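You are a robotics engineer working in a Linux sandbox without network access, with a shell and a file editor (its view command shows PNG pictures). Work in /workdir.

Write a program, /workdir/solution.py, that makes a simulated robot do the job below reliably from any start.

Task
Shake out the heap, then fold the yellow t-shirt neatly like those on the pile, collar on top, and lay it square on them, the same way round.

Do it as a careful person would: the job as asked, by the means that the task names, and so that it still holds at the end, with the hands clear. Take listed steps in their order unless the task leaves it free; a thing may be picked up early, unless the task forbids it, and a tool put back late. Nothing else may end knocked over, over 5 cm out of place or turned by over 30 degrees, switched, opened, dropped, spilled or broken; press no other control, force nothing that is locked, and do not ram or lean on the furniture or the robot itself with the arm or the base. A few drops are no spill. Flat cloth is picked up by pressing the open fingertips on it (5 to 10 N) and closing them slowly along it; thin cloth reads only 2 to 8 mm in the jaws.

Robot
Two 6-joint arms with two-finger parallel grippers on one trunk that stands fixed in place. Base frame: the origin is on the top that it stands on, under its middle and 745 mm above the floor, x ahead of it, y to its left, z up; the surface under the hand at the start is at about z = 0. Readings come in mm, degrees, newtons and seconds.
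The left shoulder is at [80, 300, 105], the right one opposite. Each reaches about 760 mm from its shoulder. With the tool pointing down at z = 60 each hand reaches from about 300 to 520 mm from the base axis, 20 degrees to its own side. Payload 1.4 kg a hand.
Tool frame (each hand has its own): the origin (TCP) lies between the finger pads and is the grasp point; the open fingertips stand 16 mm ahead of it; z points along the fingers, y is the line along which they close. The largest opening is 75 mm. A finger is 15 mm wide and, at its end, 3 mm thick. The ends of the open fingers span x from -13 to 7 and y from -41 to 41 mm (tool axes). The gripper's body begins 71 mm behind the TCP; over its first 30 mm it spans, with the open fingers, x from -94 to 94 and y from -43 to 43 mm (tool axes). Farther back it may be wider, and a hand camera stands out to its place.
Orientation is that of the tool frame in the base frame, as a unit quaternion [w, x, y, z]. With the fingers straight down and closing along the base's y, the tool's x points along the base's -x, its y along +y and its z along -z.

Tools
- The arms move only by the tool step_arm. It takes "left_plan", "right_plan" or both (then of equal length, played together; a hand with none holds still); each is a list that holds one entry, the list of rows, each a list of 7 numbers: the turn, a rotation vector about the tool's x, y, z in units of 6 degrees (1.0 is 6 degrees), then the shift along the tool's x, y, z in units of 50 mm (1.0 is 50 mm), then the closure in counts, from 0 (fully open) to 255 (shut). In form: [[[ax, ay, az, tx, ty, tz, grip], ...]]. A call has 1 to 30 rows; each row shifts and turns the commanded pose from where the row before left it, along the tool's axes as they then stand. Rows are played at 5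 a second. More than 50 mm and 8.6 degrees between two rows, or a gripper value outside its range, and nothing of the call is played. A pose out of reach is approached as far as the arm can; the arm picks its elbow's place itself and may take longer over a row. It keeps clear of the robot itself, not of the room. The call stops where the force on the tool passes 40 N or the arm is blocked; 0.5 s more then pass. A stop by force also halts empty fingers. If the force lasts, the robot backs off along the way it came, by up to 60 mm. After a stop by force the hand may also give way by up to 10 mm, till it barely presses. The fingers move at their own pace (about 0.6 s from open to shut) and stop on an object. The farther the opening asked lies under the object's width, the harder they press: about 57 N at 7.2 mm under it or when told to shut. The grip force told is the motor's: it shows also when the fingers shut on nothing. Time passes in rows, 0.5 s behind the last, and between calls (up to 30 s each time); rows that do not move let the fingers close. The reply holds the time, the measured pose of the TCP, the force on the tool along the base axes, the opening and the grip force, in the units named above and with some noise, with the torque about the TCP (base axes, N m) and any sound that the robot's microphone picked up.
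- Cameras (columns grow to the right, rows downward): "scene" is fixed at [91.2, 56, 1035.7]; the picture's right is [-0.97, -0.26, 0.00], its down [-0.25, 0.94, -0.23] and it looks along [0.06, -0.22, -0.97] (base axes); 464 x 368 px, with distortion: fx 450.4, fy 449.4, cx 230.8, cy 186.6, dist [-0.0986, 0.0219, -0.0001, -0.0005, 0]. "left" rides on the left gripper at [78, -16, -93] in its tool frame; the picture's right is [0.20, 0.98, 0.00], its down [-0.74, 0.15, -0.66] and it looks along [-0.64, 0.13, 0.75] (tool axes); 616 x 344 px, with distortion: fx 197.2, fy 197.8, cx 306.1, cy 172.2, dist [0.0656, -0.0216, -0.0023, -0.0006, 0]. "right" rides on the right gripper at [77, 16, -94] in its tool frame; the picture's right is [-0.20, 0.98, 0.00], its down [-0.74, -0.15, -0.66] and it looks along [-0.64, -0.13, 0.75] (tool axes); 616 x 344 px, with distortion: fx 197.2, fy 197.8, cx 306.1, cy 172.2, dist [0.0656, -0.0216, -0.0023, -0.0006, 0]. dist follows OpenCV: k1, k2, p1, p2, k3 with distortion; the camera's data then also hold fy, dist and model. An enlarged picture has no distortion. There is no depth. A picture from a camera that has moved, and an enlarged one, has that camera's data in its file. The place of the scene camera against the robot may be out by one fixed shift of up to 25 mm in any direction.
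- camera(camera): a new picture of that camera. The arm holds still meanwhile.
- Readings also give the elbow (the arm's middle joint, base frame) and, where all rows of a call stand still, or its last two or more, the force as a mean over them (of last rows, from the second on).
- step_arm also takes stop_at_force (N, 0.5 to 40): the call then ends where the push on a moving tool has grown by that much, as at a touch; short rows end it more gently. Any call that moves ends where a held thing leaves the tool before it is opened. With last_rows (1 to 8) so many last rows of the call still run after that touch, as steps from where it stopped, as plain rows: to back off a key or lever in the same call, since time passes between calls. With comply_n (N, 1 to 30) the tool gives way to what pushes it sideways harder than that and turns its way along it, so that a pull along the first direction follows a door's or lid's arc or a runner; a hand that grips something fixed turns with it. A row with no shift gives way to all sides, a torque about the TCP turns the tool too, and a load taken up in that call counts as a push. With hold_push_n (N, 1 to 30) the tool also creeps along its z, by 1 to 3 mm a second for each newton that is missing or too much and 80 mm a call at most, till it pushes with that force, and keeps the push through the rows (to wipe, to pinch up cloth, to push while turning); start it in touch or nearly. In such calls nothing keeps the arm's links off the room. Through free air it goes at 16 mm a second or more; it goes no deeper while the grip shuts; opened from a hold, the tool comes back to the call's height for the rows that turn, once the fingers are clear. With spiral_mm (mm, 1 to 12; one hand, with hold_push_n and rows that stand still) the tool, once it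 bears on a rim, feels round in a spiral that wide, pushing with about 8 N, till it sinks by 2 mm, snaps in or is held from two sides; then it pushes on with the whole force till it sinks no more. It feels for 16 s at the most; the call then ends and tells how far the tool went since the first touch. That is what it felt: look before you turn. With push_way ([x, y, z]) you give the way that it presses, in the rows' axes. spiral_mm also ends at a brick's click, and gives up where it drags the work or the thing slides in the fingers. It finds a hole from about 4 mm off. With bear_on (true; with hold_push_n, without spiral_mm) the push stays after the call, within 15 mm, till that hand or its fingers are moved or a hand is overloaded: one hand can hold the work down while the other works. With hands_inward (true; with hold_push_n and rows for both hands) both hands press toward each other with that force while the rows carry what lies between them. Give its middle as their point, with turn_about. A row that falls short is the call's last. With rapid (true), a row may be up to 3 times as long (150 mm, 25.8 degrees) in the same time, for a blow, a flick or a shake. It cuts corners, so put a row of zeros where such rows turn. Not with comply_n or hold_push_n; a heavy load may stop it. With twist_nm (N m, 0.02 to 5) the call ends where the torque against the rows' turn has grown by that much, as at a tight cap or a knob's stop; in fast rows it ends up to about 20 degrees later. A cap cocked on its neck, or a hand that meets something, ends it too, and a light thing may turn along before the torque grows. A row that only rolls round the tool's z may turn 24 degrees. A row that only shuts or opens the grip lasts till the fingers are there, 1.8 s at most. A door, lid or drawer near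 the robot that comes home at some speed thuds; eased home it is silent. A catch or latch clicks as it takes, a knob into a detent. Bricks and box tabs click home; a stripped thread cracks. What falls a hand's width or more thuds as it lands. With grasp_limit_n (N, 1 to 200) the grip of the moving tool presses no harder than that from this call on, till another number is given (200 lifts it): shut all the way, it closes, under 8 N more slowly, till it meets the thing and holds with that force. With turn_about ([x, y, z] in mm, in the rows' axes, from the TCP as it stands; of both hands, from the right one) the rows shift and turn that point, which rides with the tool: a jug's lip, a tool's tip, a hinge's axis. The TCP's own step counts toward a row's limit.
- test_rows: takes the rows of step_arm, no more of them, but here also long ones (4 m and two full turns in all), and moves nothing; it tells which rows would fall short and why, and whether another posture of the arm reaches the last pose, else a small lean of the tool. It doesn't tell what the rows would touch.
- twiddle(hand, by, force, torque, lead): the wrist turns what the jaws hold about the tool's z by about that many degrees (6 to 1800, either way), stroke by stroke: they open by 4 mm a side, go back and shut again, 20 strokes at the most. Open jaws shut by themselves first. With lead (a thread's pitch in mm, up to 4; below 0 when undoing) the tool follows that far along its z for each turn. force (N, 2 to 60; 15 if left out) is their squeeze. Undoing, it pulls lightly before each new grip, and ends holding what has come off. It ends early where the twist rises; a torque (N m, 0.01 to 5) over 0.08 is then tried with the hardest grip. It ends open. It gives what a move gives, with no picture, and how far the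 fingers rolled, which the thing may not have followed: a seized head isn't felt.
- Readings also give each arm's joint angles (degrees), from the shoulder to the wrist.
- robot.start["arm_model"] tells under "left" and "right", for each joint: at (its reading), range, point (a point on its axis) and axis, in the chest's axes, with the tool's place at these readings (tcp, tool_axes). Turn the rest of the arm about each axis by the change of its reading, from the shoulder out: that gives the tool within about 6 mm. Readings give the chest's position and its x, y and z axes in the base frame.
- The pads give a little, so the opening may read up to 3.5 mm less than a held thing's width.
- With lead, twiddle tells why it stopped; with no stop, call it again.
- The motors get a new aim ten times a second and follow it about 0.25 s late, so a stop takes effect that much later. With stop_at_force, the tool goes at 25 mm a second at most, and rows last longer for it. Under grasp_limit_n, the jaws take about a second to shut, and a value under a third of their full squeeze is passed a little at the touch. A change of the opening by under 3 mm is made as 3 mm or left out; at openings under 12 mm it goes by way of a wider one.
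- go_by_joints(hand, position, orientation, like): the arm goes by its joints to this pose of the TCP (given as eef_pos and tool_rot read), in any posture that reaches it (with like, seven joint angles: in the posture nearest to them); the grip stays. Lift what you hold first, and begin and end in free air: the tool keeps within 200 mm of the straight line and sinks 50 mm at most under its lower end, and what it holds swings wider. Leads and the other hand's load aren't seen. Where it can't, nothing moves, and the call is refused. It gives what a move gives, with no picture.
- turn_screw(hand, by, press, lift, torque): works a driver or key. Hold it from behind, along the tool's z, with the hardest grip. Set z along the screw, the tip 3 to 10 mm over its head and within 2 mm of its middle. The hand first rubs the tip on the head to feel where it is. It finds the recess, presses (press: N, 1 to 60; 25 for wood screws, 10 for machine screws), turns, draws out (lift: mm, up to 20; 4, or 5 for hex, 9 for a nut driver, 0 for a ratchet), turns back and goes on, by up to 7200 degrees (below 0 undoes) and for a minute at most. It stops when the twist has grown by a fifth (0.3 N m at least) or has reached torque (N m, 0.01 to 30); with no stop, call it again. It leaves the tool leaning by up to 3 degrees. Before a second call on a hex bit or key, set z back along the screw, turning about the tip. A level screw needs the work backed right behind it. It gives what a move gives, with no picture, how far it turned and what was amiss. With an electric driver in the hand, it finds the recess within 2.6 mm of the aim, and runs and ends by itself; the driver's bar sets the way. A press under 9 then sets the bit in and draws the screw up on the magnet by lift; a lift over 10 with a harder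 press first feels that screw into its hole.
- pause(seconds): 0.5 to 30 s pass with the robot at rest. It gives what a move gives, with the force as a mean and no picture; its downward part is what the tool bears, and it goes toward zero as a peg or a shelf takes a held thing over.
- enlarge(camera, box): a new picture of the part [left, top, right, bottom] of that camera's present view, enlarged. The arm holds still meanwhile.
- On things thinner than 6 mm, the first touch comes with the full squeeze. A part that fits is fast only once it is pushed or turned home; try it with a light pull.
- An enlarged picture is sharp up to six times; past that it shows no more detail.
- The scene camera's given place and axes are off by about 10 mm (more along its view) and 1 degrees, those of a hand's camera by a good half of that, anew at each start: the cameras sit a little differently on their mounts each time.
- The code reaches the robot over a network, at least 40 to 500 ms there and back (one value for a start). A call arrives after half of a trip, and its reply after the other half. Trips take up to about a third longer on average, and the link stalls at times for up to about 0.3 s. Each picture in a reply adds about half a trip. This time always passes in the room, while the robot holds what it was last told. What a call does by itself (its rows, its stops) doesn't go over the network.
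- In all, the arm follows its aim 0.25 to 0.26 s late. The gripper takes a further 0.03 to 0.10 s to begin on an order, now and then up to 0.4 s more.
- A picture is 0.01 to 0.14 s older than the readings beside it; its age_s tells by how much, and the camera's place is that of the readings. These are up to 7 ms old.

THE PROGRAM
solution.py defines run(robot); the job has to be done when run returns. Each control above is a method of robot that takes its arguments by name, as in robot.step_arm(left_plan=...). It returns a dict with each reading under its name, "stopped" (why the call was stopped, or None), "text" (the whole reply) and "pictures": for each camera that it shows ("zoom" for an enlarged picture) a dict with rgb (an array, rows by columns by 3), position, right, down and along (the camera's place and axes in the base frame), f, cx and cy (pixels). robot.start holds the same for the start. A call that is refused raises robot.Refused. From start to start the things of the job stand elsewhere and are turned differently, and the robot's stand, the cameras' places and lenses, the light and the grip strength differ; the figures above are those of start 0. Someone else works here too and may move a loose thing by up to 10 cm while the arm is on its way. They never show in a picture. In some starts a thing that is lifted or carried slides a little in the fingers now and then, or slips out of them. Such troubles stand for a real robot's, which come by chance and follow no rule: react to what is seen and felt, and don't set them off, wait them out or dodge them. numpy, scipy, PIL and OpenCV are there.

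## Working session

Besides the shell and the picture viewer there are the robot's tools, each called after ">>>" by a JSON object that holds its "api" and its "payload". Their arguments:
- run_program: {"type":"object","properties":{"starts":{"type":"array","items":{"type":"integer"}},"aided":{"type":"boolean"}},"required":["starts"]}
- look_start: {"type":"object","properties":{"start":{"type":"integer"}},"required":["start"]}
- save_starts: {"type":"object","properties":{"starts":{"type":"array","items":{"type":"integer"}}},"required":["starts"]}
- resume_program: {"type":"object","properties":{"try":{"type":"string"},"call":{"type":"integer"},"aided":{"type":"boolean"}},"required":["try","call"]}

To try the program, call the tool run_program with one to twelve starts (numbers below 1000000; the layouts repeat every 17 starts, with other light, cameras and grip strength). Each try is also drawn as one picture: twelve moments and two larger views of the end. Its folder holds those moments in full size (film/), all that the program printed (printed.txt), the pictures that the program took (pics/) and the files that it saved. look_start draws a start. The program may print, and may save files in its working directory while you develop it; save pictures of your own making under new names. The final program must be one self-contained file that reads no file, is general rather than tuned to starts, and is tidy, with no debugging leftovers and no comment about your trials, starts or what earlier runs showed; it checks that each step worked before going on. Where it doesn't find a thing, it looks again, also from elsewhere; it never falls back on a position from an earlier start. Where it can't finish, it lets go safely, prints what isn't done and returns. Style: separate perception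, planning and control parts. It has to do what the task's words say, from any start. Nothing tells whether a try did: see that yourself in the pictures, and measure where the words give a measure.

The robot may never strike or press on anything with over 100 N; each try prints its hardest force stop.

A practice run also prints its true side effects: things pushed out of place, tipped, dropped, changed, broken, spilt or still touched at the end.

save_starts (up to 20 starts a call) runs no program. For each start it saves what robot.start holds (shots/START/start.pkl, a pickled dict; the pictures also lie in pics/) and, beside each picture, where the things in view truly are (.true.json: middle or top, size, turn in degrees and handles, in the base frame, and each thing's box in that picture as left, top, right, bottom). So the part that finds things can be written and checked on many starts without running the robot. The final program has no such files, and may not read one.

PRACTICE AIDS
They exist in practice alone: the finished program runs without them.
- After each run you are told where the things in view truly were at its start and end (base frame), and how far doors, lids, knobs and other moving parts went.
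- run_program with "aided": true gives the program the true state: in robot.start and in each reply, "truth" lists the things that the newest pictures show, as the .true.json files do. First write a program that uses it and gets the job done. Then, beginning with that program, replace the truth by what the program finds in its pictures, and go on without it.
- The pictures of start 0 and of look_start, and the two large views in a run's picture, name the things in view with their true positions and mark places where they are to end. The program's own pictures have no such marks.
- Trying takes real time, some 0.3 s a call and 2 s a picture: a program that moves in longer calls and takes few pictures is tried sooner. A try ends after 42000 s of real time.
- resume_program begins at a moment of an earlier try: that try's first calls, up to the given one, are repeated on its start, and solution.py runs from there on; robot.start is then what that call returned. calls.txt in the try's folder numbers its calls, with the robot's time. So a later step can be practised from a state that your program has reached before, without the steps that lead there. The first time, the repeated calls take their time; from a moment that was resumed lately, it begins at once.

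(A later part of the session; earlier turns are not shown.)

```bash
cd /workdir && cat src/i_plans.py
```

```text
from c_reach import *
from g_shirt import *
# =============================================================================
# Planning: grips, and the courses along which the cloth is carried
# =============================================================================
# A move is (grip, course); a course lists the fingertips' x, y and z and how far the cloth has been turned.

CORNER_INSET, OVERHANG, STROKE_ROOM, FOLD_SPANS = 18.0, 15.0, 25.0, (105.0, 130.0)
RELEASE_LEAN = 45.0
# Row by row as the fingers shut, the shares that are left of a grip's opening, sweep and roll.
CLOSING = np.array([(1, 1, 1), (0.85, 0.6, 0.4), (0.62, 0.35, 0.2), (0.4, 0.15, 0.05), (0.18, 0.03, 0), (0, 0.01, 0), (0, 0, 0)])
ARC = np.array([(0.08, 0.3), (0.3, 0.62), (0.5, 0.7), (0.7, 0.6), (0.92, 0.22), (1.0, 0.0)])


class Bite(NamedTuple):
    """How far in an edge is gripped, how far the hand dips for it, and the least that its layers read in the jaws."""
    depth: float
    dip: float
    gap: float


HEM, FLANK, DOUBLE_HEM, PACKET = Bite(26, 1.5, 1.7), Bite(22, 2.0, 1.3), Bite(34, 6.5, 2.9), Bite(46, 6.5, 4.4)


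class Grip:
    """A pinch whose fingertips come down on both sides of `point` and meet there."""
    sweep, dip, roll, gap = 0.0, 0.0, 0.0, EMPTY_GAP

    def __init__(self, point, outward, opening=42.0, slack=(-45, 45)):
        self.point, self.outward, self.opening, self.slack = np.asarray(point, float), unit(outward), opening, slack

    def spins(self, hand):
        heading = bearing(self.point - foot(hand))
        return [heading + wrap(bearing(self.outward) + quarter - heading) for quarter in (90, -90)]

    def sense(self, spin):
        return np.sign(direction(spin + 90) @ self.outward)

    def choices(self, cell, hand, spin):
        sense = self.sense(spin)
        return cell.choices(hand, at_height(self.point, 0.0), spin, self.slack, [-sense * (self.dip + self.roll)],
                            stroke=(sense * self.sweep, sense * self.roll))

    def width(self, closed):
        """How far the fingers open for the pinch that ends in this pose."""
        return min(self.opening * obliquity(closed[3] - bearing(self.outward) - 90), OPEN) if self.sweep else self.opening

    def closing(self, closed, more_dip=0.0):
        """The poses from where the open fingers come down to where they are shut."""
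        sense, sweep = self.sense(closed[3]), self.sweep * self.width(closed) / self.opening
        poses = stroked(np.tile(closed, (len(CLOSING), 1)), sense * sweep * CLOSING[:, 1:2],
                        sense * (self.roll * CLOSING[:, 2:] - more_dip))
        return poses + sweep * np.radians(self.dip + more_dip) * CLOSING[:, :1] * UP


class Scoop(Grip):
    """A grip that takes all layers at an edge: one finger holds them down, the other sweeps in along the table.

    The hand dips towards the sweeping finger, and rolls farther that way as friction bends the wrist back.
    """
    roll = 6.0

    def __init__(self, edge, outward, bite, slack=(-36, 36)):
        super().__init__(edge - bite.depth * unit(outward), outward, bite.depth + 11.0, slack)
        self.sweep, self.dip, self.gap = self.opening / 2, bite.dip, bite.gap


def by_hand(grips):
    return dict(zip(SIDE, sorted(grips, key=lambda grip: -grip.point[1])))


def tip_grips(cloth, skirt, askew):
    """Pairs of grips at the tips of the outline, the likeliest to be the cuffs first.

    On a heap those are the outermost sharp tips. A shirt that was held `askew`, by a cuff and the opposite corner of the
    hem, lies with its other cuff farthest ahead.
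    """
    tips = cloth.tips(45)
    if len(tips) < 2:
        raise Setback("the shirt shows no tips to hold it by")
    sharp = np.array([point for point, _, _ in tips[:max(sum(share < 0.345 for _, _, share in tips), 2)]])
    wanted = sharp[[sharp[:, 1].argmax(), sharp[:, 1].argmin()]]
    if skirt:
        wanted = skirt.place(CUFF * [[1, 1], [1, -1]])
    elif askew:
        far = max((point for point, _, _ in tips), key=lambda point: point[0])
        wanted = [far, max(wanted, key=lambda point: np.linalg.norm(point - far))]
    pairs = [pair for pair in itertools.combinations(tips, 2) if np.linalg.norm(pair[0][0] - pair[1][0]) > 120]
    pairs.sort(key=lambda pair: cdist(wanted, [pair[0][0], pair[1][0]]).min(1).sum())
    return [by_hand(Grip(point - 11 * outward, outward) for point, outward, _ in pair) for pair in pairs[:5]]


def hem_grips(cloth, frame, slack):
    """Grips at both corners of the hem; `slack` is how far the hands may turn towards and away from the flanks."""
    grips, tips = [], [tip[0] for tip in cloth.tips(25)]
    for side in (1, -1):
        corner, outward = frame.place([0, side * HALF_WIDTH]), frame.way([-1, side])
        near = [tip for tip in tips if np.linalg.norm(tip - corner) < 28]
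        corner = near[0] if near else cloth.edge(corner, outward)
        down, aside = frame.way([-1, 0]), frame.way([0, side])
        flank = cloth.edge(corner - 22 * down, aside, 3.0)
        grips.append(Scoop(cloth.edge(flank - 12 * aside, down, 3.0), down, HEM, side * np.array(slack)))
    return by_hand(grips)


def fold_line_grips(cloth, frame, side, inset):
    """Grips at the hem and at the shoulder, on the line along which that side is folded."""
    up = frame.way([1, 0])
    hem = cloth.edge(frame.place([0, side * (SIDE_FOLD - 2)]), -up, 3.0)
    shoulder = cloth.edge(frame.place([407, side * (SIDE_FOLD + 10)]), up, 3.0)
    return Scoop(hem, -up, HEM), Grip(shoulder - inset * up, frame.way([-0.35, side]))


def fold_over(grip, target, z):
    """The move that carries a grip over the line halfway to its target."""
    share, rise = ARC.T[:, :, None]
    way = target - grip.point
    return grip, np.hstack([grip.point + share * way, rise * np.linalg.norm(way) / 2 + share * z, 0 * share])


def side_fold(cloth, frame, side):
    """The moves that fold in what lies beyond one side's fold line, at the sleeve and nearest to the hem."""
    (u, v), outward, moves = (frame.local(cloth.outline) * [1, side]).T, frame.way([0, side]), []
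    for upper in (True, False):
        zone = u > CROSS_FOLD + 15 if upper else u < CROSS_FOLD - 45
        reach = v[zone].max(initial=0)
        overhang = reach - SIDE_FOLD
        if overhang > (OVERHANG if upper else OVERHANG / 2):
            tip = u[zone & (v > reach - min(40, 0.4 * overhang))]
            at = (tip.min() + tip.max()) / 2
            edge = cloth.edge(frame.place([at if upper else min(at, tip.min() + 22), side * reach]), outward)
            grip = Scoop(edge, outward, FLANK._replace(depth=np.clip(0.35 * overhang, FLANK.depth, 27)))
            held = frame.local(grip.point)
            line = min(SIDE_FOLD + 2, side * held[1] - 18) if upper else SIDE_FOLD - 6
            moves.append(fold_over(grip, frame.place([held[0] - 8 * upper, 2 * side * line - held[1]]), 13.0))
    return moves


def flanks(cloth, frame, u):
    """The v of both edges of a shirt whose sides are folded in."""
    edges = frame.local([cloth.edge(frame.place([u, side * SIDE_FOLD]), frame.way([0, side])) for side in (1, -1)])
    return np.clip(abs(edges[:, 1]), SIDE_FOLD - 12, SIDE_FOLD + 12) * [1, -1]


def end_grip(frame, edge, bite, slack):
    """A grip on one side of the folded shirt's lower end; the hand may turn by `slack` to make room for the other."""
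    return Scoop(edge, frame.way([-1, 0]), bite, np.sign(frame.local(edge)[1]) * np.array([27, -slack]))


def cross_fold(cloth, frame):
    """The moves that lay the hem over to the shoulders."""
    places = flanks(cloth, frame, 35.0) - [CORNER_INSET, -CORNER_INSET]
    grips = [end_grip(frame, cloth.edge(frame.place([0, v]), frame.way([-1, 0])), DOUBLE_HEM, 63) for v in places]
    held = frame.local([grip.point for grip in grips])
    return [fold_over(grip, frame.place([FOLDED_HEM - u, 1.04 * (v - held[:, 1].mean())]), 17.0)
            for grip, (u, v) in zip(grips, held)]


def stacking(cloth, frame, pile, span):
    """The moves that lift the folded shirt by its fold and lay it on the pile, its other face up."""
    bite = PACKET
    span, bite = span - 105 + V['span'], PACKET._replace(depth=V['depth'])  # DEV
    middle, places = flanks(cloth, frame, CROSS_FOLD + 45).mean(), (span / 2, -span / 2)
    fold = frame.local([cloth.edge(frame.place([CROSS_FOLD, middle + v]), frame.way([-1, 0])) for v in places])[:, 0].mean()
    held, turn = fold + bite.depth, wrap(pile.heading + 180 - frame.heading)
    drop, end = LENGTH - held, held + (CROSS_FOLD - fold) / 2 - 4
    lift = [(*frame.place([held + ahead, middle]), z, 0) for ahead, z in ((8, 35), (55, 125), (80, PILE_TOP + drop + 12))]
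    lay = [(*pile.place([end + ahead, 0]), PILE_TOP + z, turn)
           for ahead, z in ((drop + 30, drop + 12), (drop + 26, drop - 38), (0.63 * drop, 0.52 * drop), (50, 50), (0, 18))]
    course = np.vstack([lift, np.linspace(lift[-1], lay[0], 5)[1:-1], lay])
    return [(end_grip(frame, frame.place([fold, middle + v]), bite, 45),
             course + [(*turned([0, v], frame.heading + angle), 0, 0) for angle in course[:, 3]]) for v in places]


def sequence(*stages):
    return {hand: [stage[hand] for stage in stages] for hand in stages[0]}


def pinches(cell, now, grips):
    """For each way round of the hands, the poses in which they can make their grips, as (cost, poses), cheapest first."""
    ways = [[(hand, grip.choices(cell, hand, spin)) for spin in grip.spins(hand)] for hand, grip in grips.items()]
    return [cell.matches(dict(choices), now) for choices in itertools.product(*ways)]


def approach(cell, now, poses, height=135.0):
    """Legs that bring the hands to a little above these poses."""
    for rise in (60, 40):
        up = cell.rows({**now, **poses}, {hand: [p + rise * UP] for hand, p in poses.items()}, (), 80, 20)
        legs = up and cell.route(now, {hand: up[hand][-1] for hand in poses}, height)
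        if legs:
            return legs
    raise NoWay(f"no clear path for the {' and '.join(poses)} hand")


def along_course(hand, closed, end, course):
    """Poses along a course, changing evenly from the one at the pinch to the one at its end."""
    travel = np.cumsum(np.linalg.norm(np.diff(np.vstack([closed[:3], course[:, :3]]), axis=0), axis=1))
    total, poses = course[-1, 3], []
    for (*point, turn), share in zip(course[:-1], travel / travel[-1]):
        heading = bearing(point[:2] - foot(hand))
        spin = (1 - share) * (closed[3] + turn) + share * (end[3] + turn - total)
        lean = (1 - share) * turned(closed[4:], turn) + share * turned(end[4:], turn - total)
        poses.append([*point, np.clip(spin, heading - 104, heading + 104), *lean])
    return np.vstack([on_tips(poses), end])


def leaving(held, way, opening):
    """The poses of a hand that has opened towards one side, has stroked on that way, and has risen."""
    closing = tool_axes(held)[:, 1]
    ahead = np.r_[np.sign(closing[:2] @ way) * closing[:2], np.zeros(4)]
    return held + opening * (np.c_[[0.5, 0.96, 1.08]] * ahead + abs(closing[2]) / 2 * UP) + np.c_[[1.0, 1.5, 46.0]] * UP


def landings(cell, hand, grip, closed, end):
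    """The choices of poses in which to let go at the end of a course: the mirror image of the pinch is best."""
    *tip, turn = end
    sense, skew = grip.sense(closed[3]), round(2 * wrap(closed[3] - bearing(grip.outward) - 90, 180))
    lean = closed[4:] + (RELEASE_LEAN - closed[4:] @ grip.outward) * grip.outward
    return cell.choices(hand, np.array(tip), closed[3] + turn - skew, (min(skew, 0) - 27, max(skew, 0) + 27),
                        sense * np.array([48, 34, 18, 0, -18, -36]), turned(lean, turn), (-sense * STROKE_ROOM, 0.0))


def carries(cell, now, moves, pace):
    """Ways to make one move, or two at once, best first, as (grips, poses at the pinch, paths, courses) by hand."""
    options = []
    for hands in itertools.permutations(SIDE, len(moves)):
        grips, courses = (dict(zip(hands, part)) for part in zip(*moves))
        for found in pinches(cell, now, grips):
            for cost, closed in found[:21:20]:
                choices = {hand: landings(cell, hand, grips[hand], closed[hand], courses[hand][-1]) for hand in hands}
                options += [(cost + more, grips, courses, closed, end) for more, end in cell.matches(choices, now)[:1]]
    for cost, grips, courses, closed, end in sorted(options, key=lambda option: option[0])[:4]:
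        keys = {hand: along_course(hand, closed[hand], end[hand], courses[hand]) for hand in grips}
        paths = cell.rows({**now, **closed}, keys, [-1], pace, 15)
        cell.last_cost = cost  # DEV
        if paths:
            yield grips, closed, paths, courses


# =============================================================================
# Planning: holding the shirt up and laying it out
# =============================================================================

HANG_HEIGHT = 455.0


class Lay(NamedTuple):
    """How cloth that hangs `length` from the hands is laid out; y and slant count towards the pile's side."""
    length: float
    x: float
    y: float
    stroke: float
    slant: float = 0.0
    shakes: int = 0
    sweep: float = 50.0
    pace: float = 55.0
    widest: float = 0.0


BY_CUFFS = Lay(280, 220, 20, stroke=120, shakes=2, pace=70, widest=490)
BY_HEM = Lay(400, 175, 0, stroke=170, slant=5.0)
BY_SIDE = Lay(228, 240, 8, stroke=150, sweep=210)


def holding(hand, xy, z, spin, under_shelf):
    """A pose for holding cloth: the higher and farther out it is, the more the tool leans."""
    heading, radius = bearing(xy - foot(hand)), np.linalg.norm(xy - foot(hand))
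    lean = np.interp(z, [0, 140, 330, 460], [np.interp(radius, [160, 280, 520, 650], [-12, 16, 16, 45]), 45, 85, 100])
    if under_shelf:
        heading = np.interp(z, [200, 400], [heading, SIDE[hand] * np.interp(xy[1] * SIDE[hand], [-50, 120], [-15, 20])])
    roll = np.interp(z, [100, 350], [100, 70])
    return on_tips([*xy, z, heading + np.clip(spin - heading, -roll, roll), *(lean * direction(heading))])


class Hang:
    """Both hands holding the cloth, their fingertips `span` apart."""

    def __init__(self, cell, span, spins):
        self.cell, self.span, self.spins = cell, span, spins

    def pair(self, middle, z, turn=0.0):
        return {hand: holding(hand, middle + side * self.span / 2 * direction(90 + turn), z, self.spins[hand] + turn,
                              side != self.cell.open_side) for hand, side in SIDE.items()}

    def aside(self, widest=0.0):
        """The y of the hands' middle that keeps them from under the shelf."""
        return self.cell.open_side * max(widest / 2 - 118, self.span / 2 - 110)

    def aloft(self, x, z, widest=0.0):
        return self.pair([x, self.aside(widest)], z)

    def laying(self, now, lay):
        """Paths that shake the cloth, lower its edge to the table, and lay it out by drawing the hands back."""
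        side = self.cell.open_side
        shaking = [self.aloft(575, z) for z in (max(lay.length, 370), 460) * lay.shakes]
        for more, inward in ((0, 0), (15, 0), (15, 15), (30, 15), (50, 25), (80, 35)):
            x, stages = lay.x + more, []
            for ahead, z in ((620, max(lay.length + 35, 400)), (620, lay.length + 14), (620 - lay.sweep, lay.length - 18),
                             (min(x + 200, 600 - lay.sweep), 158), (x + 55, 42), (x, 4)):
                y = lay.y - inward + (ahead - x) * np.tan(np.radians(lay.slant))
                stages.append(self.pair([ahead, side * (max(y, side * self.aside()) if z > 295 else y)], z, side * lay.slant))
            paths = self.cell.rows(now, sequence(*shaking, *stages), (), [120] * len(shaking) + [25, 40, 35] + [lay.pace] * 3, 24)
            if paths:
                return paths
        raise Setback("no way to lay the shirt down")


def draping(cell, now, hand):
    """A path that draws cloth which hangs from one hand across the middle of the table, towards that hand's side."""
    side = SIDE[hand]
    for top in (300, 220, 150):
        keys = [holding(hand, np.array([x, y * side]), z, now[hand][3], side != cell.open_side)
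                for x, y, z in ((400, 60, top), (360, -110, top), (340, 120, 130), (340, 250, 6))]
        paths = cell.rows(now, {hand: keys}, (), 60, 20)
        if paths:
            return paths
    raise NoWay("no way to lay the shirt down")


def lifts(cell, now, grips, widest):
    """Ways to hold the cloth up by two grips, best first, as (grips, poses at the pinch, paths, hang)."""
    between = grips["left"].point - grips["right"].point
    middle, turn = grips["left"].point - between / 2, wrap(90 - bearing(between))
    options = []
    for found in pinches(cell, now, grips):
        ranked = []
        for cost, closed in found:
            spins = {hand: np.clip(closed[hand][3] + turn, -35 * side - 85, -35 * side + 85) for hand, side in SIDE.items()}
            ranked.append((cost + sum(((spins[hand] - closed[hand][3] - turn) / 60)**2 for hand in SIDE), closed, spins))
        options += sorted(ranked, key=lambda option: option[0])[:25:8]
    for _, closed, spins in sorted(options, key=lambda option: option[0])[:8]:
        hang = Hang(cell, max(np.linalg.norm(between) + (-15 if widest else 10), 180), spins)
        raised = {hand: p + 55 * UP for hand, p in closed.items()}
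        for x, z in ((480, 255), (410, 145)):
            places = np.linspace([*middle, 55, -turn], [x, middle[1] / 2, z, -turn / 3], 2 + int(abs(turn) / 40))[1:]
            stages = [hang.pair(place[:2], *place[2:]) for place in places]
            paths = cell.rows(closed, sequence(raised, *stages, hang.aloft(535, 330), hang.aloft(565, HANG_HEIGHT, widest)),
                              (), 85, 22)
            if paths:
                yield grips, closed, paths, hang


# =============================================================================
# Planning: poses for looking and for being seen
# =============================================================================

PILE_RADIUS = 150.0


def park_pose(hand):
    return pose([450.0, 310.0 * SIDE[hand]], 120.0, 0.0, 68.0)


def showing_pose(cell, hand, tip, lean_bearing, camera, other):
    """A pose that shows the fingertips to the camera past the gripper's body, or None."""
    heading = bearing(tip[:2] - foot(hand))
    grid = np.array([(heading + spin, heading + way, size) for spin in range(-90, 91, 30) for way in range(-160, 161, 20)
                     for size in range(30, 81, 8)])
    poses = on_tips(np.c_[np.tile(tip, (len(grid), 1)), grid[:, 0], (grid[:, 2] * direction(grid[:, 1])).T])
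    sight = np.einsum("nij,i->nj", tool_axes(poses), unit(camera - tip))
    clear = np.degrees(np.arccos(-sight[:, 2])) > np.where(sight[:, 0] < -0.2, 62, 50)
    lowest = (cell.obstacle(hand, poses)[0][:, 3:8, 2] - BALL_RADII[3:8]).min(1)
    fine = clear & (lowest > tip[2] + 25) & (cell.strain(hand, poses, other) < 0.5)
    fine &= cell.strain(hand, poses - 65 * UP, other) < 0.5
    cost = grid[:, 2] / 20 + abs(grid[:, 1] - heading - lean_bearing) / 50 + abs(grid[:, 0] - heading) / 120
    return poses[fine][cost[fine].argmin()] if fine.any() else None


def camera_angles(cell, hand, poses, points):
    """For each pose, the lines from the hand's camera to the points, and how far down and aside they lie in its view."""
    sights = points - cell.obstacle(hand, poses)[0][:, None, CAMERA_BALL]
    x, y, z = np.moveaxis(sights @ tool_axes(poses), -1, 0)
    return sights, np.degrees(np.arctan2(0.2 * SIDE[hand] * y - x, z)), np.degrees(np.arctan2(abs(y), np.hypot(x, z)))


def viewing_poses(cell, hand, point, radius, other):
    """Poses in which the hand's camera has a circle in view beyond the fingertips, the steepest view first."""
    heading = bearing(point - foot(hand))
    grid = np.reshape(np.meshgrid(range(-150, 101, 50), range(-150, 151, 50), (170, 230, 290, 350), range(-90, 91, 45),
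                                  range(0, 61, 15), range(-30, 31, 15)), (6, -1)).T
    poses = np.c_[point + turned(grid[:, :2], heading), grid[:, 2], heading + grid[:, 3], turned(grid[:, 4:], heading)]
    poses = poses[cell.strain(hand, poses, other) < 0.2]
    sights, down, aside = camera_angles(cell, hand, poses, at_height(point + radius * direction(np.arange(0, 360, 45)).T, PILE_TOP))
    beyond = np.maximum.reduce([2 * (2 - down), down - 42, aside - 44, 0 * down]).max(1)
    middle = sights.mean(1)
    return poses[np.argsort(np.hypot(*middle[:, :2].T) / -middle[:, 2] + beyond / 8)][:30:3]


def survey_poses(cell, hand, now, points, outward, count):
    """A tour of poses, as unlike as can be, from which the hand's camera looks down on a corner of the shirt's edge."""
    poses = np.random.default_rng(0).uniform([130, -220, 80, -105, -45, -45], [570, 360, 190, 105, 45, 45], (8000, 6))
    poses[:, 1] *= SIDE[hand]
    poses[:, 3] += np.degrees(np.arctan2(*(poses[:, :2] - foot(hand)).T[::-1]))
    poses = poses[cell.strain(hand, poses, cell.obstacle(OTHER[hand], now[OTHER[hand]])) == 0]
    sights, down, aside = camera_angles(cell, hand, poses, points)
    shown = (down > 2) & (down < np.where(aside > 28, 75, 35)) & (aside < 52)
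    shown &= np.linalg.norm(sights, axis=-1) < -2.2 * sights[..., 2]
    worth = np.linalg.eigvalsh(np.einsum("np,pi,pj->nij", shown, outward[:, :2], outward[:, :2])) @ [1.0, 0.1]
    poses = poses[np.argsort(-worth)[:np.clip((worth > 12).sum(), 60, 300)]]
    angles = joint_angles(hand, poses[:, :3], tool_axes(poses))[0]
    apart, chosen, tour = cdist(angles, angles), [0], [0]
    while len(chosen) < count:
        chosen.append(apart[chosen].min(0).argmax())
    while len(tour) < count:
        tour.append(min(set(chosen) - set(tour), key=apart[tour[-1]].item))
    return poses[tour]


# =============================================================================
# Planning: sliding the pile
# =============================================================================

BOARD = np.array([270.0, 220.0])


def pile_places(cloth, pile):
    """Places beside the folded shirt to which the pile could be slid, best first."""
    side = np.sign(pile.place(FOLDED_MIDDLE)[1] - cloth.centre[1])
    heading = pile.heading - np.clip(wrap(pile.heading + 4, 180), -24, 24)
    corners = FOLDED_MIDDLE + BOARD / 2 * [[1, 1], [1, -1], [-1, 1], [-1, -1]]
    for turn, ahead, room in itertools.product((0, 15, -15), (0, 30, -30), (15, 50)):
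        x = 390 + 25 * direction(heading)[0] + ahead
        breadth = abs(Frame([x, 0], heading + turn, FOLDED_MIDDLE).place(corners)[:, 1]).max()
        yield Frame([x, side * ((cloth.outline[:, 1] * side).max() + breadth + room)], heading + turn, FOLDED_MIDDLE)


def sliding(cell, hand, start, goal, z):
    """Poses that press on the pile's middle and take it from one frame to another, round the front of the arm's foot."""
    first, last = start.place(FOLDED_MIDDLE), goal.place(FOLDED_MIDDLE)
    outer = max(first, last, key=lambda point: abs(point[1]))
    corner = [np.clip(290.0, outer[0], max(first[0], last[0])), outer[1]]
    travel = np.r_[0, np.cumsum(np.linalg.norm(np.diff([first, corner, last], axis=0), axis=1) + 1e-6)]
    shares = np.linspace(0, 1, 2 + int(travel[-1] / 45))
    points = resample(np.array([first, corner, last]), np.interp(shares * travel[-1], travel, range(3)))
    turn, options = wrap(goal.heading - start.heading), []
    for spin in bearing(points.mean(0) - foot(hand)) + np.arange(-60, 61, 30):
        found = [cell.choices(hand, np.array([*point, z]), spin + (share - 0.5) * turn) for point, share in zip(points, shares)]
        if all(len(poses) for poses, _ in found):
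            options.append((sum(costs[0] for _, costs in found), np.array([poses[0, 0] for poses, _ in found])))
    if not options:
        raise NoWay("no way to slide the pile")
    keys = min(options, key=lambda option: option[0])[1]
    rows = np.r_[0, np.cumsum(spacing({hand: keys}, 22.0, 6.0) + 1e-6)]
    ticks = np.r_[0.0, 0.08, 0.16, 0.28, 0.5, np.linspace(min(1, rows[-1]), rows[-1], 1 + int(rows[-1]))]
    return resample(keys, np.interp(ticks, rows, range(len(keys))))
```

```bash
cd /workdir && cat src/j_job.py src/dev.py solution.py tmp/build.py
```

```text
from h_moves import *
# =============================================================================
# The job
# =============================================================================

PACKET_TOP = PILE_TOP + 14.0
FLAT_FIT, FOLDED_FIT, EDGE_TOLERANCE = 0.62, 0.45, 25.0


class Job:
    def __init__(self, robot):
        self.station = Station(robot)
        self.handler = Handler(self.station)
        self.arms, self.cell = self.station.arms, self.station.cell
        self.cloth = self.shape = self.frame = self.fit = None
        self.pile_hand = self.pile_place = self.home = self.pile = None
        self.top, self.surveys = (pink, PILE_TOP), [9, 7]

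    def prepare(self):
        self.pile_hand, glimpsed = self.station.spot_pile()
        self.cell.open_side = SIDE[self.pile_hand]
        area, centre = patch_in(self.station.view_from_above(self.pile_hand, glimpsed), *self.top)
        self.pile_place = centre if area else glimpsed
        self.station.robot.note('pile at', glimpsed, area, centre)  # DEV
        self.station.calibrate(self.pile_place)

    def locate(self, shape, guess, shift=80, turn=25):
        """Looks at the shirt, which should have this shape, and tells how well it has."""
        self.cloth, self.shape = self.station.look(15.0 if shape is FOLDED else 4.0), shape
        self.frame, self.fit = match(self.cloth, shape, guess, shift, turn)
        self.station.robot.show(None, self.cloth.rgb, [], [self.cloth.outline, self.frame.place(shape)])  # DEV
        self.station.robot.note('located', self.station.robot.name, self.frame.origin, round(self.frame.heading, 1), round(self.fit, 2), self.cloth.area)  # DEV
        return self.fit

    def stage(self, number, name):  # DEV
        self.station.robot.stage, self.station.robot.name, self.station.robot.probing = number, name, bool(number)  # DEV
# DEV
    @staticmethod
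    def check(fine, trouble):
        if not fine:
            raise Untidy(trouble)

    def insist(self, step, *arguments):
        """Takes a step; where the fingers miss the cloth, looks again and repeats it."""
        for _ in range(3):
            try:
                return step(*arguments)
            except Missed as trouble:
                self.station.robot.note('Missed', trouble)  # DEV
                if self.frame:
                    self.locate(self.shape, self.frame, 110, 15)
        return step(*arguments)

    def hang_by_tips(self, skirt, askew):
        self.cloth, self.frame = self.station.look(), None
        self.station.robot.show('heap', self.cloth.rgb, [grip.point for grip in tip_grips(self.cloth, skirt, askew)[0].values()])  # DEV
        self.handler.shake_out(tip_grips(self.cloth, skirt, askew), self.cloth, BY_CUFFS)
        return self.locate(pattern(end=295), Frame([480, 45 * self.cell.open_side], 180))

    def hang_by_hem(self):
        self.handler.shake_out([hem_grips(self.cloth, self.frame, slack) for slack in ((9, -27), (54, -63))], self.cloth, BY_HEM)
        return self.locate(pattern(), Frame([155, 0], BY_HEM.slant * self.cell.open_side))

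    def survey(self):
        if self.surveys:
            self.station.survey(self.cloth, self.frame, self.surveys.pop(0))
            self.locate(self.shape, self.frame, 30, 5)

    def spread_out(self):
        """Shakes the shirt out by its tips until its hem shows, and then by the hem until all of it lies flat."""
        askew = False
        for _ in range(9):
            if _ >= V.get('hangs', 9): break  # DEV
            skirt = self.frame and find_skirt(self.cloth, self.frame)
            try:
                if skirt:
                    self.shape, self.frame = SKIRT, skirt
                    self.survey()
                    self.stage('1', 'hem')  # DEV
                    with contextlib.suppress(NoWay, Missed):
                        if self.insist(self.hang_by_hem) > FLAT_FIT and abs(self.frame.heading) < 12:
                            return self.survey()
                        continue
                self.stage('', 'cuff')  # DEV
                self.insist(self.hang_by_tips, skirt, askew)
                askew = True
            except Slipped:
                self.station.robot.note('Slipped')  # DEV
                self.frame, askew = None, False
        raise Setback("the shirt does not come to lie flat")

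    def fold_by_hanging(self):
        side, hands = self.cell.open_side, (self.pile_hand, OTHER[self.pile_hand])
        self.handler.shake_out([dict(zip(hands, fold_line_grips(self.cloth, self.frame, side, inset)))
                                for inset in (15, 24, 35, 50)], self.cloth, BY_SIDE)
        return self.locate(pattern([-side]), Frame([325, 228 * side], -90 * side))

    def fold_side(self, side, folded):
        """Folds in what sticks out on one side, with both hands at once if they can."""
        moves = side_fold(self.cloth, self.frame, side)
        if not moves:
            return
        try:
            self.handler.carry(moves, self.cloth)
        except NoWay:
            self.station.robot.note('one by one')  # DEV
            for move in moves:
                self.handler.carry([move], self.cloth)
        self.locate(pattern(folded), self.frame, 20, 5)

    def fold_sides(self):
        """Folds both sides over the back; a shirt that lies face up is turned over with the first of them."""
        side = self.cell.open_side
        if self.cloth.flower is None:
            self.stage('2', 'side')  # DEV
            self.insist(self.fold_side, side, [side])
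            side = -side
        else:
            self.stage('2', 'sidehang')  # DEV
            self.check(self.insist(self.fold_by_hanging) > 0.45, "the shirt did not land flat when it was turned over")
        self.stage('3', 'side')  # DEV
        self.insist(self.fold_side, side, (1, -1))
        self.stage('', 'tuck')  # DEV
        for side in (-side, side):
            with contextlib.suppress(NoWay, Missed):
                self.insist(self.fold_side, side, (1, -1))
        self.check(self.fit > FOLDED_FIT, "the sides are not folded in straight")

    def fold_across(self):
        self.handler.carry(cross_fold(self.cloth, self.frame), self.cloth, 45.0)
        self.check(self.locate(FOLDED, self.frame, 40, 10) > FOLDED_FIT, "the hem did not come to lie on the shoulders")

    def see_top(self, place):
        colour, z = self.top
        return self.station.look_at_pile(self.pile_hand, place, colour, z - 6)

    def find_pile(self, place):
        """The frame of the pile that stands near a place."""
        for _ in range(3):
            top = self.see_top(place)
            if np.linalg.norm(top.centre - place) < 30:
                break
            place = top.centre
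        pile, fit = folded_frame(top)
        self.station.robot.show('pile', top.rgb, [top.flower], [top.outline, pile.place(PILED)])  # DEV
        self.station.robot.note('pile', pile.place(FOLDED_MIDDLE), round(pile.heading, 1), round(fit, 2), top.area, pile.local(top.flower), self.station.robot.things())  # DEV
        return pile

    def way_onto(self, pile):
        """Moves by which the hands can lay the shirt on a pile that stands there, or None."""
        self.cell.pile = pile
        options = (stacking(self.cloth, self.frame, pile, span) for span in FOLD_SPANS)
        return next((moves for moves in options if any(carries(self.cell, self.arms.now, moves, 45.0))), None)

    def slide_pile(self, goal):
        self.cell.pile = None
        self.handler.slide(self.pile_hand, sliding(self.cell, self.pile_hand, self.pile, goal, self.top[1]))
        self.pile = goal

    def fetch_pile(self):
        """Slides the pile to where both hands reach it."""
        self.home = self.pile = self.find_pile(self.pile_place)
        for goal in itertools.islice(filter(self.way_onto, pile_places(self.cloth, self.pile)), 3):
            self.station.robot.note('goal', goal.place(FOLDED_MIDDLE), goal.heading)  # DEV
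            self.slide_pile(goal)
            self.pile = self.find_pile(goal.place(FOLDED_MIDDLE))
            if self.way_onto(self.pile):
                return
        raise NoWay("there is no place where both hands reach the pile")

    def lay_on(self):
        self.check(self.fit > FOLDED_FIT, "the folded shirt has come apart")
        moves = self.way_onto(self.pile)
        if not moves:
            raise NoWay("the hands cannot take the shirt to the pile")
        self.handler.carry(moves, self.cloth, 45.0)
        self.top = (yellow, PACKET_TOP)

    def inspect(self):
        """Whether the shirt lies face up and square on the pile."""
        top = self.see_top(self.pile.place(FOLDED_MIDDLE))
        self.station.robot.show('top', top.rgb, [], [top.outline, self.pile.place(PILED)])  # DEV
        self.station.robot.note('margins', margins(top, self.pile), top.flower is not None and self.pile.local(top.flower), self.station.robot.things())  # DEV
        self.station.robot.close_ups(self)  # DEV
        return top.flower is not None and abs(margins(top, self.pile)).max() < EDGE_TOLERANCE

    def return_pile(self):
        """Slides the pile back to where it stood."""
        middle = self.pile.local(self.see_top(self.pile.place(FOLDED_MIDDLE)).centre)
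        for _ in range(3):
            self.slide_pile(self.home)
            self.pile = Frame(self.see_top(self.home.place(FOLDED_MIDDLE)).centre, self.home.heading, middle)
            self.station.robot.note('back', self.pile.origin - self.home.origin, self.station.robot.things())  # DEV
            if np.linalg.norm(self.pile.origin - self.home.origin) < 22:
                return
        raise Setback("the pile is not quite back in its place")

    def shake_and_fold(self):
        self.spread_out()
        self.fold_sides()
        self.stage('4', 'half')  # DEV
        self.insist(self.fold_across)

    def do(self):
        self.prepare()
        try:
            self.shake_and_fold()
        except Setback as trouble:
            print(f"Starting over: {trouble}.")
            self.station.robot.note('Setback', trouble)  # DEV
            if V.get('once'): raise  # DEV
            self.handler.put_down()
            self.frame = None
            self.shake_and_fold()
        self.fetch_pile()
        self.stage('5', 'half')  # DEV
        self.insist(self.lay_on)
        self.check(self.inspect(), "the shirt does not lie square on the pile")

    def tidy_up(self):
        self.handler.put_down()
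        if V.get('stay'): return  # DEV
        if self.pile is not self.home:
            self.return_pile()


def run(robot):
    job, troubles = Job(robot), []
    robot.job(job)  # DEV
    for part in (job.do, job.tidy_up, job.station.withdraw):
        try:
            part()
        except (Setback, robot.Refused) as trouble:
            robot.trace()  # DEV
            troubles.append(str(trouble))
    print(f"Not done: {'; '.join(troubles)}." if troubles else "The shirt lies folded on the pile.")
import os,time,json,pickle,sys,traceback
import numpy as np
np.set_printoptions(precision=1,suppress=True,linewidth=220)
def start_no():
    import re
    return int(re.search(r'start(\d+)',os.getcwd()).group(1))
class Log:
    """wraps robot: logs every call to log.txt"""
    def __init__(s,robot):
        s._r=robot; s.start=robot.start; s.Refused=robot.Refused; s.t0=time.time(); s.n=0; s.f=open('log.txt','w'); s.truth=robot.start.get('truth'); s.recs=open('recs.pkl','wb')
    def note(s,*a):
        print('#',*a,file=s.f,flush=True)
    def keep(s,*a):
        with open('keep.pkl','ab') as f: pickle.dump((s.n,)+a,f)
    def show(s,name,rgb,marks=(),lines=()):
        import cv2
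        name=name or s.name
        im=np.ascontiguousarray(rgb[120:,420:1380][::-1,::-1,::-1]); cv2.imwrite(f'map_{s.n:03d}_{name}.png',im)
        with open('maps.pkl','ab') as f: pickle.dump((f'map_{s.n:03d}_{name}.png',marks,lines,s.truth),f)
    probing=False; name='x'; stage='0'
    def trace(s): s.note(traceback.format_exc())
    def job(s,J):
        import b_sight
        s.scene_probe=lambda name: s.show('p'+s.stage,b_sight.TableMap([J.station.scene()]).rgb); dry(J)
    def things(s): return things(s)
    def close_ups(s,J):
        import cv2,j_job as j
        c=J.pile.place(j.FOLDED_MIDDLE); h=J.pile_hand
        try:
            cv2.imwrite('probe_6_above.jpg',J.station.view_from_above(h,c,125.).rgb[...,::-1]); J.station.stand_clear(h)
        except j.Setback: pass
    def probe(s,name,hands,scene=False):
        if not s.probing: return
        import cv2
        for h in hands:
            im=s.camera(camera=h)['pictures'][h]['rgb']; cv2.imwrite(f'probe_{s.stage}_{name}_{h}.jpg',im[...,::-1])
        if scene: s.scene_probe(name)
    def __getattr__(s,name):
        fn=getattr(s._r,name)
        def call(**kw):
            r=fn(**kw); s.n+=1
            o=f"{s.n} {name} real={time.time()-s.t0:.0f} t={r.get('time_s')} "+' '.join(f'{k}={len(v[0]) if k.endswith("plan") else v}' for k,v in kw.items())
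            for h in ('left','right'):
                if h+'_plan' in kw and h+'_eef_pos' in r:
                    o+=f" | {h[0]} {np.round(r[h+'_eef_pos'],1).tolist()} F={np.round(r[h+'_contact_force']).astype(int).tolist()} gap={r[h+'_finger_gap']}"
            if r.get('stopped'): o+=' STOP '+r['stopped'][:90]
            ex=[l for l in r['text'].split('\n') if not l.startswith(('left_','right_','left joints','right joints','hardest','stops so','chest','time_s','taken','stopped')) and 'times' not in l]
            if ex: o+=' TEXT '+'; '.join(ex)
            if r.get('truth') and r.get('pictures'):
                s.truth=r['truth']
                for t in r['truth']:
                    if 'yellow' in t['name']: o+=f" TRUE own={np.array(t['own_corners']).astype(int).tolist()} neck={np.array(t['neck']).astype(int).tolist()} open={t['lies_open']} top={t['top_z']}"
            print(o,file=s.f,flush=True)
            pickle.dump((s.n,name,kw,{k:v for k,v in r.items() if k!='pictures'}),s.recs); s.recs.flush()
            return r
        return call
    def shirt(s):
        return [t for t in s.truth if 'yellow' in t['name']][0]
def guarded(fn):
    def run(robot):
        r=Log(robot)
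        try: fn(r)
        except Exception: r.note(traceback.format_exc())
        print(' '*2500)
    return run
def stream(f):
    f=open(f,'rb'); o=[]
    while True:
        try:o.append(pickle.load(f))
        except EOFError: return o
def dry(J):
    """in a dry run, the looks give a made-up shirt near the expected place"""
    if 'tmp' not in os.getcwd(): return
    sys.path.insert(0,'/workdir/tmp'); import lm,j_job as j
    rng=np.random.default_rng(start_no()); g=lm.side_of(start_no())
    t=[t for t in J.station.robot.start['truth'] if 'pink' in t['name']] or [dict(centre=[55,583],yaw=-104)]; home=j.Frame(np.array(t[0]['centre'][:2]),t[0]['yaw']+90,j.FOLDED_MIDDLE)
    def jog(F,k=1): return j.Frame(F.place([200,0])+rng.normal(0,8*k,2),F.heading+rng.normal(0,2.5*k),[200,0])
    def locate(points,guess,*a):
        name=J.station.robot.name; J.shape=points
        J.station.park(); J.frame=jog(guess,.2 if a else 1); J.cloth=lm.synth(j.pattern(end=295) if points is j.SKIRT else points if np.ptp(points[:,0])<350 else j.pattern([k for k in (1,-1) if (points[:,1]*k).max()<120]),J.frame,g>0 and name=='hem'); J.station.robot.note('located',name); J.fit=.95; return .95
    def see_top(place):
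        abs(place[1])<380 and J.station.stand_clear(J.pile_hand); (abs(place[1])>380 or start_no()%2) and J.station.view_from_above(J.pile_hand,place); return lm.synth(j.FOLDED,jog(J.pile) if J.pile else home,True)
    J.station.robot.scene_probe=lambda n:0; j.match=lambda c,p,guess,*a:(jog(guess),.9); j.find_skirt=lambda c,f:f
    J.locate=locate; J.see_top=see_top; j.Cloth.has_left=lambda *a:False; j.Calibration.add_survey=lambda *a:0
    import f_station; j.patch_in=f_station.patch_in=lambda v,*a:(2e4*(v.position[1]*g>0),home.place(j.FOLDED_MIDDLE))
def things(robot):
    return [(t['name'][7:10],*t['centre'][:2],t.get('yaw',t.get('top_z'))) for t in robot.truth or []]
import sys; sys.path.insert(0,'/workdir/src')
import j_job
from dev import *
@guarded
def run(robot):
    k={0:0,8:0,3:0,9:0, 2:1,11:1,4:1,14:1}.get(start_no(),2)
    j_job.V.update(span=(135,102,102)[k],depth=(36,36,55)[k],once=1,stay=1,hangs=4,stop=start_no() in (0,2,5,3,4,6))
    j_job.run(robot)
# build.py [out] -> one tidy file
import re,sys
order='a_head b_sight g_shirt c_reach d_calib i_plans e_arms f_station h_moves j_job'.split()
parts=[]
for m in order:
    L=[l for l in open(f'/workdir/src/{m}.py').read().split('\n') if not l.endswith('# DEV') and not re.match(r'from [a-z]_\w+ import \*',l)]
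    parts.append('\n'.join(L).strip('\n'))
s='\n\n\n'.join(parts)+'\n'
assert 'V[' not in s and 'DEV' not in s and '.note(' not in s
compile(s,'solution','exec'); open(sys.argv[1] if len(sys.argv)>1 else '/workdir/tmp/built.py','w').write(s); print(s.count('\n'),'lines; longest',max(map(len,s.split('\n'))))
```

```bash
cd /workdir/tmp && cat fin.py pr.py brief.sh sum.sh maps.py ed.py && python fin.py 025 && echo ok
```

```text
# fin.py RUN [starts] : strip, packet and top, each in its own frame
import sys,re; from lm import *
run=sys.argv[1]; only=sys.argv[2].split(',') if len(sys.argv)>2 and sys.argv[2] else None; sc=float(sys.argv[3]) if len(sys.argv)>3 else .8; cols=[]
def frame_of(line,shape):
    a,b=shape-shape.mean(0),line-line.mean(0); h=np.degrees(np.arctan2((a[:,0]*b[:,1]-a[:,1]*b[:,0]).sum(),(a*b).sum())); return Frame(line.mean(0),h,shape.mean(0))
def cut(d,rec,shape,u0,u1,tx):
    F=frame_of(rec[2][1],shape); t=load(d+'/'+rec[0]); U,W=np.meshgrid(np.arange(u1,u0,-1/sc),np.arange(140,-140,-1/sc),indexing='ij')
    P=(F.place(np.stack([U,W],-1))-MAP_ORIGIN).astype(np.float32); im=cv2.remap(t.rgb[...,::-1].copy(),P[...,1],P[...,0],cv2.INTER_CUBIC)
    for u,v in shape: cv2.circle(im,(int((140-v)*sc),int((u1-u)*sc)),1,(255,0,255),-1)
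    cv2.putText(im,tx,(3,14),0,.5,(0,0,255),1); return im
for d in sorted(glob.glob(f'/workdir/runs/{run}_start*'),key=lambda r:int(r.split('start')[-1])):
    s=d.split('start')[-1]
    if only and s not in only: continue
    M=stream(d+'/maps.pkl'); col=[]; S=pattern((1,-1))
    for names,shape,u0,u1 in ((('side','tuck'),S,-25,460),(('half',),FOLDED,180,465),(('top',),PILED,175,475)):
        R=[m for m in M if m[0][8:-4] in names and len(m[2])>1 and len(m[2][1])==len(shape)]
        col.append(cut(d,R[-1],shape,u0,u1,s+' '+R[-1][0][8:-4]) if R else np.zeros((len(np.arange(u1,u0,-1/sc)),len(np.arange(140,-140,-1/sc)),3),np.uint8))
    if col[-1].any() or only: cols.append(np.vstack(col))
cv2.imwrite('/workdir/tmp/a.png',np.hstack(cols))
# pr.py RUN starts stages names [scale] [crop]
import sys,glob,cv2,numpy as np,os
a=sys.argv; sc=float(a[5]) if len(a)>5 else .75; c=[int(v) for v in a[6].split(',')] if len(a)>6 else (160,50,470,290)
rows=[]
for s in a[2].split(','):
    for st in a[3].split(','):
        row=[]
        for h in ('left','right'):
            for n in a[4].split(','):
                f=f'/workdir/runs/{a[1]}_start{s}/probe_{st}_{n}_{h}.jpg'
                im=cv2.imread(f) if os.path.exists(f) else np.zeros((344,616,3),np.uint8)
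                im=cv2.resize(im,(616,344))[c[1]:c[3],c[0]:c[2]]; im=cv2.resize(im,None,fx=sc,fy=sc,interpolation=cv2.INTER_AREA if sc<1 else cv2.INTER_CUBIC)
                cv2.putText(im,f'{s} {st} {n} {h[0]}',(3,13),0,.45,(0,0,255),1); row.append(im)
        rows.append(np.hstack(row))
cv2.imwrite('/workdir/tmp/a.png',np.vstack(rows))
# brief.sh RUN : compact stage summary
bash /workdir/tmp/sum.sh $1 '# (located|span|pinched|Missed|Setback|one by|margins)' 100 | sed -e 's/# //; s/pinched //; s/Scoop/S/; s/Grip/G/; s/located/LOC/; s/span \([0-9]*\)\.[0-9]*/span \1/; s/left/L/; s/right/R/; s/\(gap [0-9.]*\) .*/\1;/; s/ lag//; s/gap /g/; s/\[(.*//; s/\(LOC [a-z]* \[[^]]*\] [-0-9.]* [0-9.]*\) [0-9.]*/\1 |/' | tr '\n' ' ' | sed -e 's/== /\n== /g' | tr -s ' '; echo
# sum.sh RUN [regex]
for d in $(ls -d /workdir/runs/$1_* | sort -t t -k3 -n); do echo "== ${d##*/}"; grep -E "${2:-STOP|SLIP|Setback|NoWay|Error|Refused|reach}" $d/log.txt | grep -v "stop_at_force\|raise \|left the tool" | cut -c1-${3:-260}; done
# maps.py RUNGLOB [namepattern] [cols] [scale] [x0 x1 y0 y1]
import sys,glob,fnmatch; sys.path.insert(0,'/workdir/src')
from b_sight import *
from dev import stream
a=sys.argv; pats=(a[2] if len(a)>2 else '*').split(','); cols=int(a[3]) if len(a)>3 else 4; sc=float(a[4]) if len(a)>4 else .5
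x0,x1,y0,y1=map(int,a[5:9]) if len(a)>5 else (60,640,-380,380)
ds=[]
for g in a[1].split(','): ds+=sorted(glob.glob('/workdir/tmp/'+g if g[0] in 'fs' else f'/workdir/runs/{g}' + ('' if 'start' in g else '_*')),key=lambda r:int(r.split('start')[-1].split('_')[0]))
def px(p): return (int((y1-p[1])*sc),int((x1-p[0])*sc))
ims=[]
for d in ds:
    try: M=stream(d+'/maps.pkl')
    except FileNotFoundError: continue
    if pats==['last']: M=M[-1:]
    for f,marks,lines,truth in M:
        if pats!=['last'] and not any(fnmatch.fnmatch(f,f'*{p}*') for p in pats): continue
        im=cv2.imread(d+'/'+f); X=700; Y=480
        im=cv2.resize(im[X-x1:X-x0,Y-y1:Y-y0],None,fx=sc,fy=sc,interpolation=cv2.INTER_AREA if sc<1 else cv2.INTER_CUBIC)
        for l in lines[1:]: cv2.polylines(im,[np.array([px(p) for p in l])],True,(255,0,255),1)
        for p in marks: cv2.circle(im,px(p),2,(0,0,255),-1)
        tx=d.split('start')[-1]+' '+f[4:-4]
        for t in truth or []:
            if 'yellow' in t['name']:
                tx+=f" {t['lies_open']}"
                for p,n in zip(t['own_corners']+[t['neck']],'hiBAN'): u=px(p); cv2.putText(im,n,(u[0]-4,u[1]+4),0,.4,(200,0,0),1)
        cv2.putText(im,tx,(3,14),0,.5,(0,0,255),1); ims.append(im)
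while len(ims)%cols: ims.append(ims[0]*0)
cv2.imwrite('/workdir/tmp/a.png',np.vstack([np.hstack(ims[i:i+cols]) for i in range(0,len(ims),cols)]))
def sub(f,a,b):
    f='/workdir/src/'+f+'.py'; s=open(f).read(); assert s.count(a)==1,(f,a,s.count(a)); open(f,'w').write(s.replace(a,b))
def part(f,a,b,new):
    f='/workdir/src/'+f+'.py'; s=open(f).read(); i=s.index(a); j=s.index(b,i) if b else len(s); open(f,'w').write(s[:i]+new+s[j:])
ok
```

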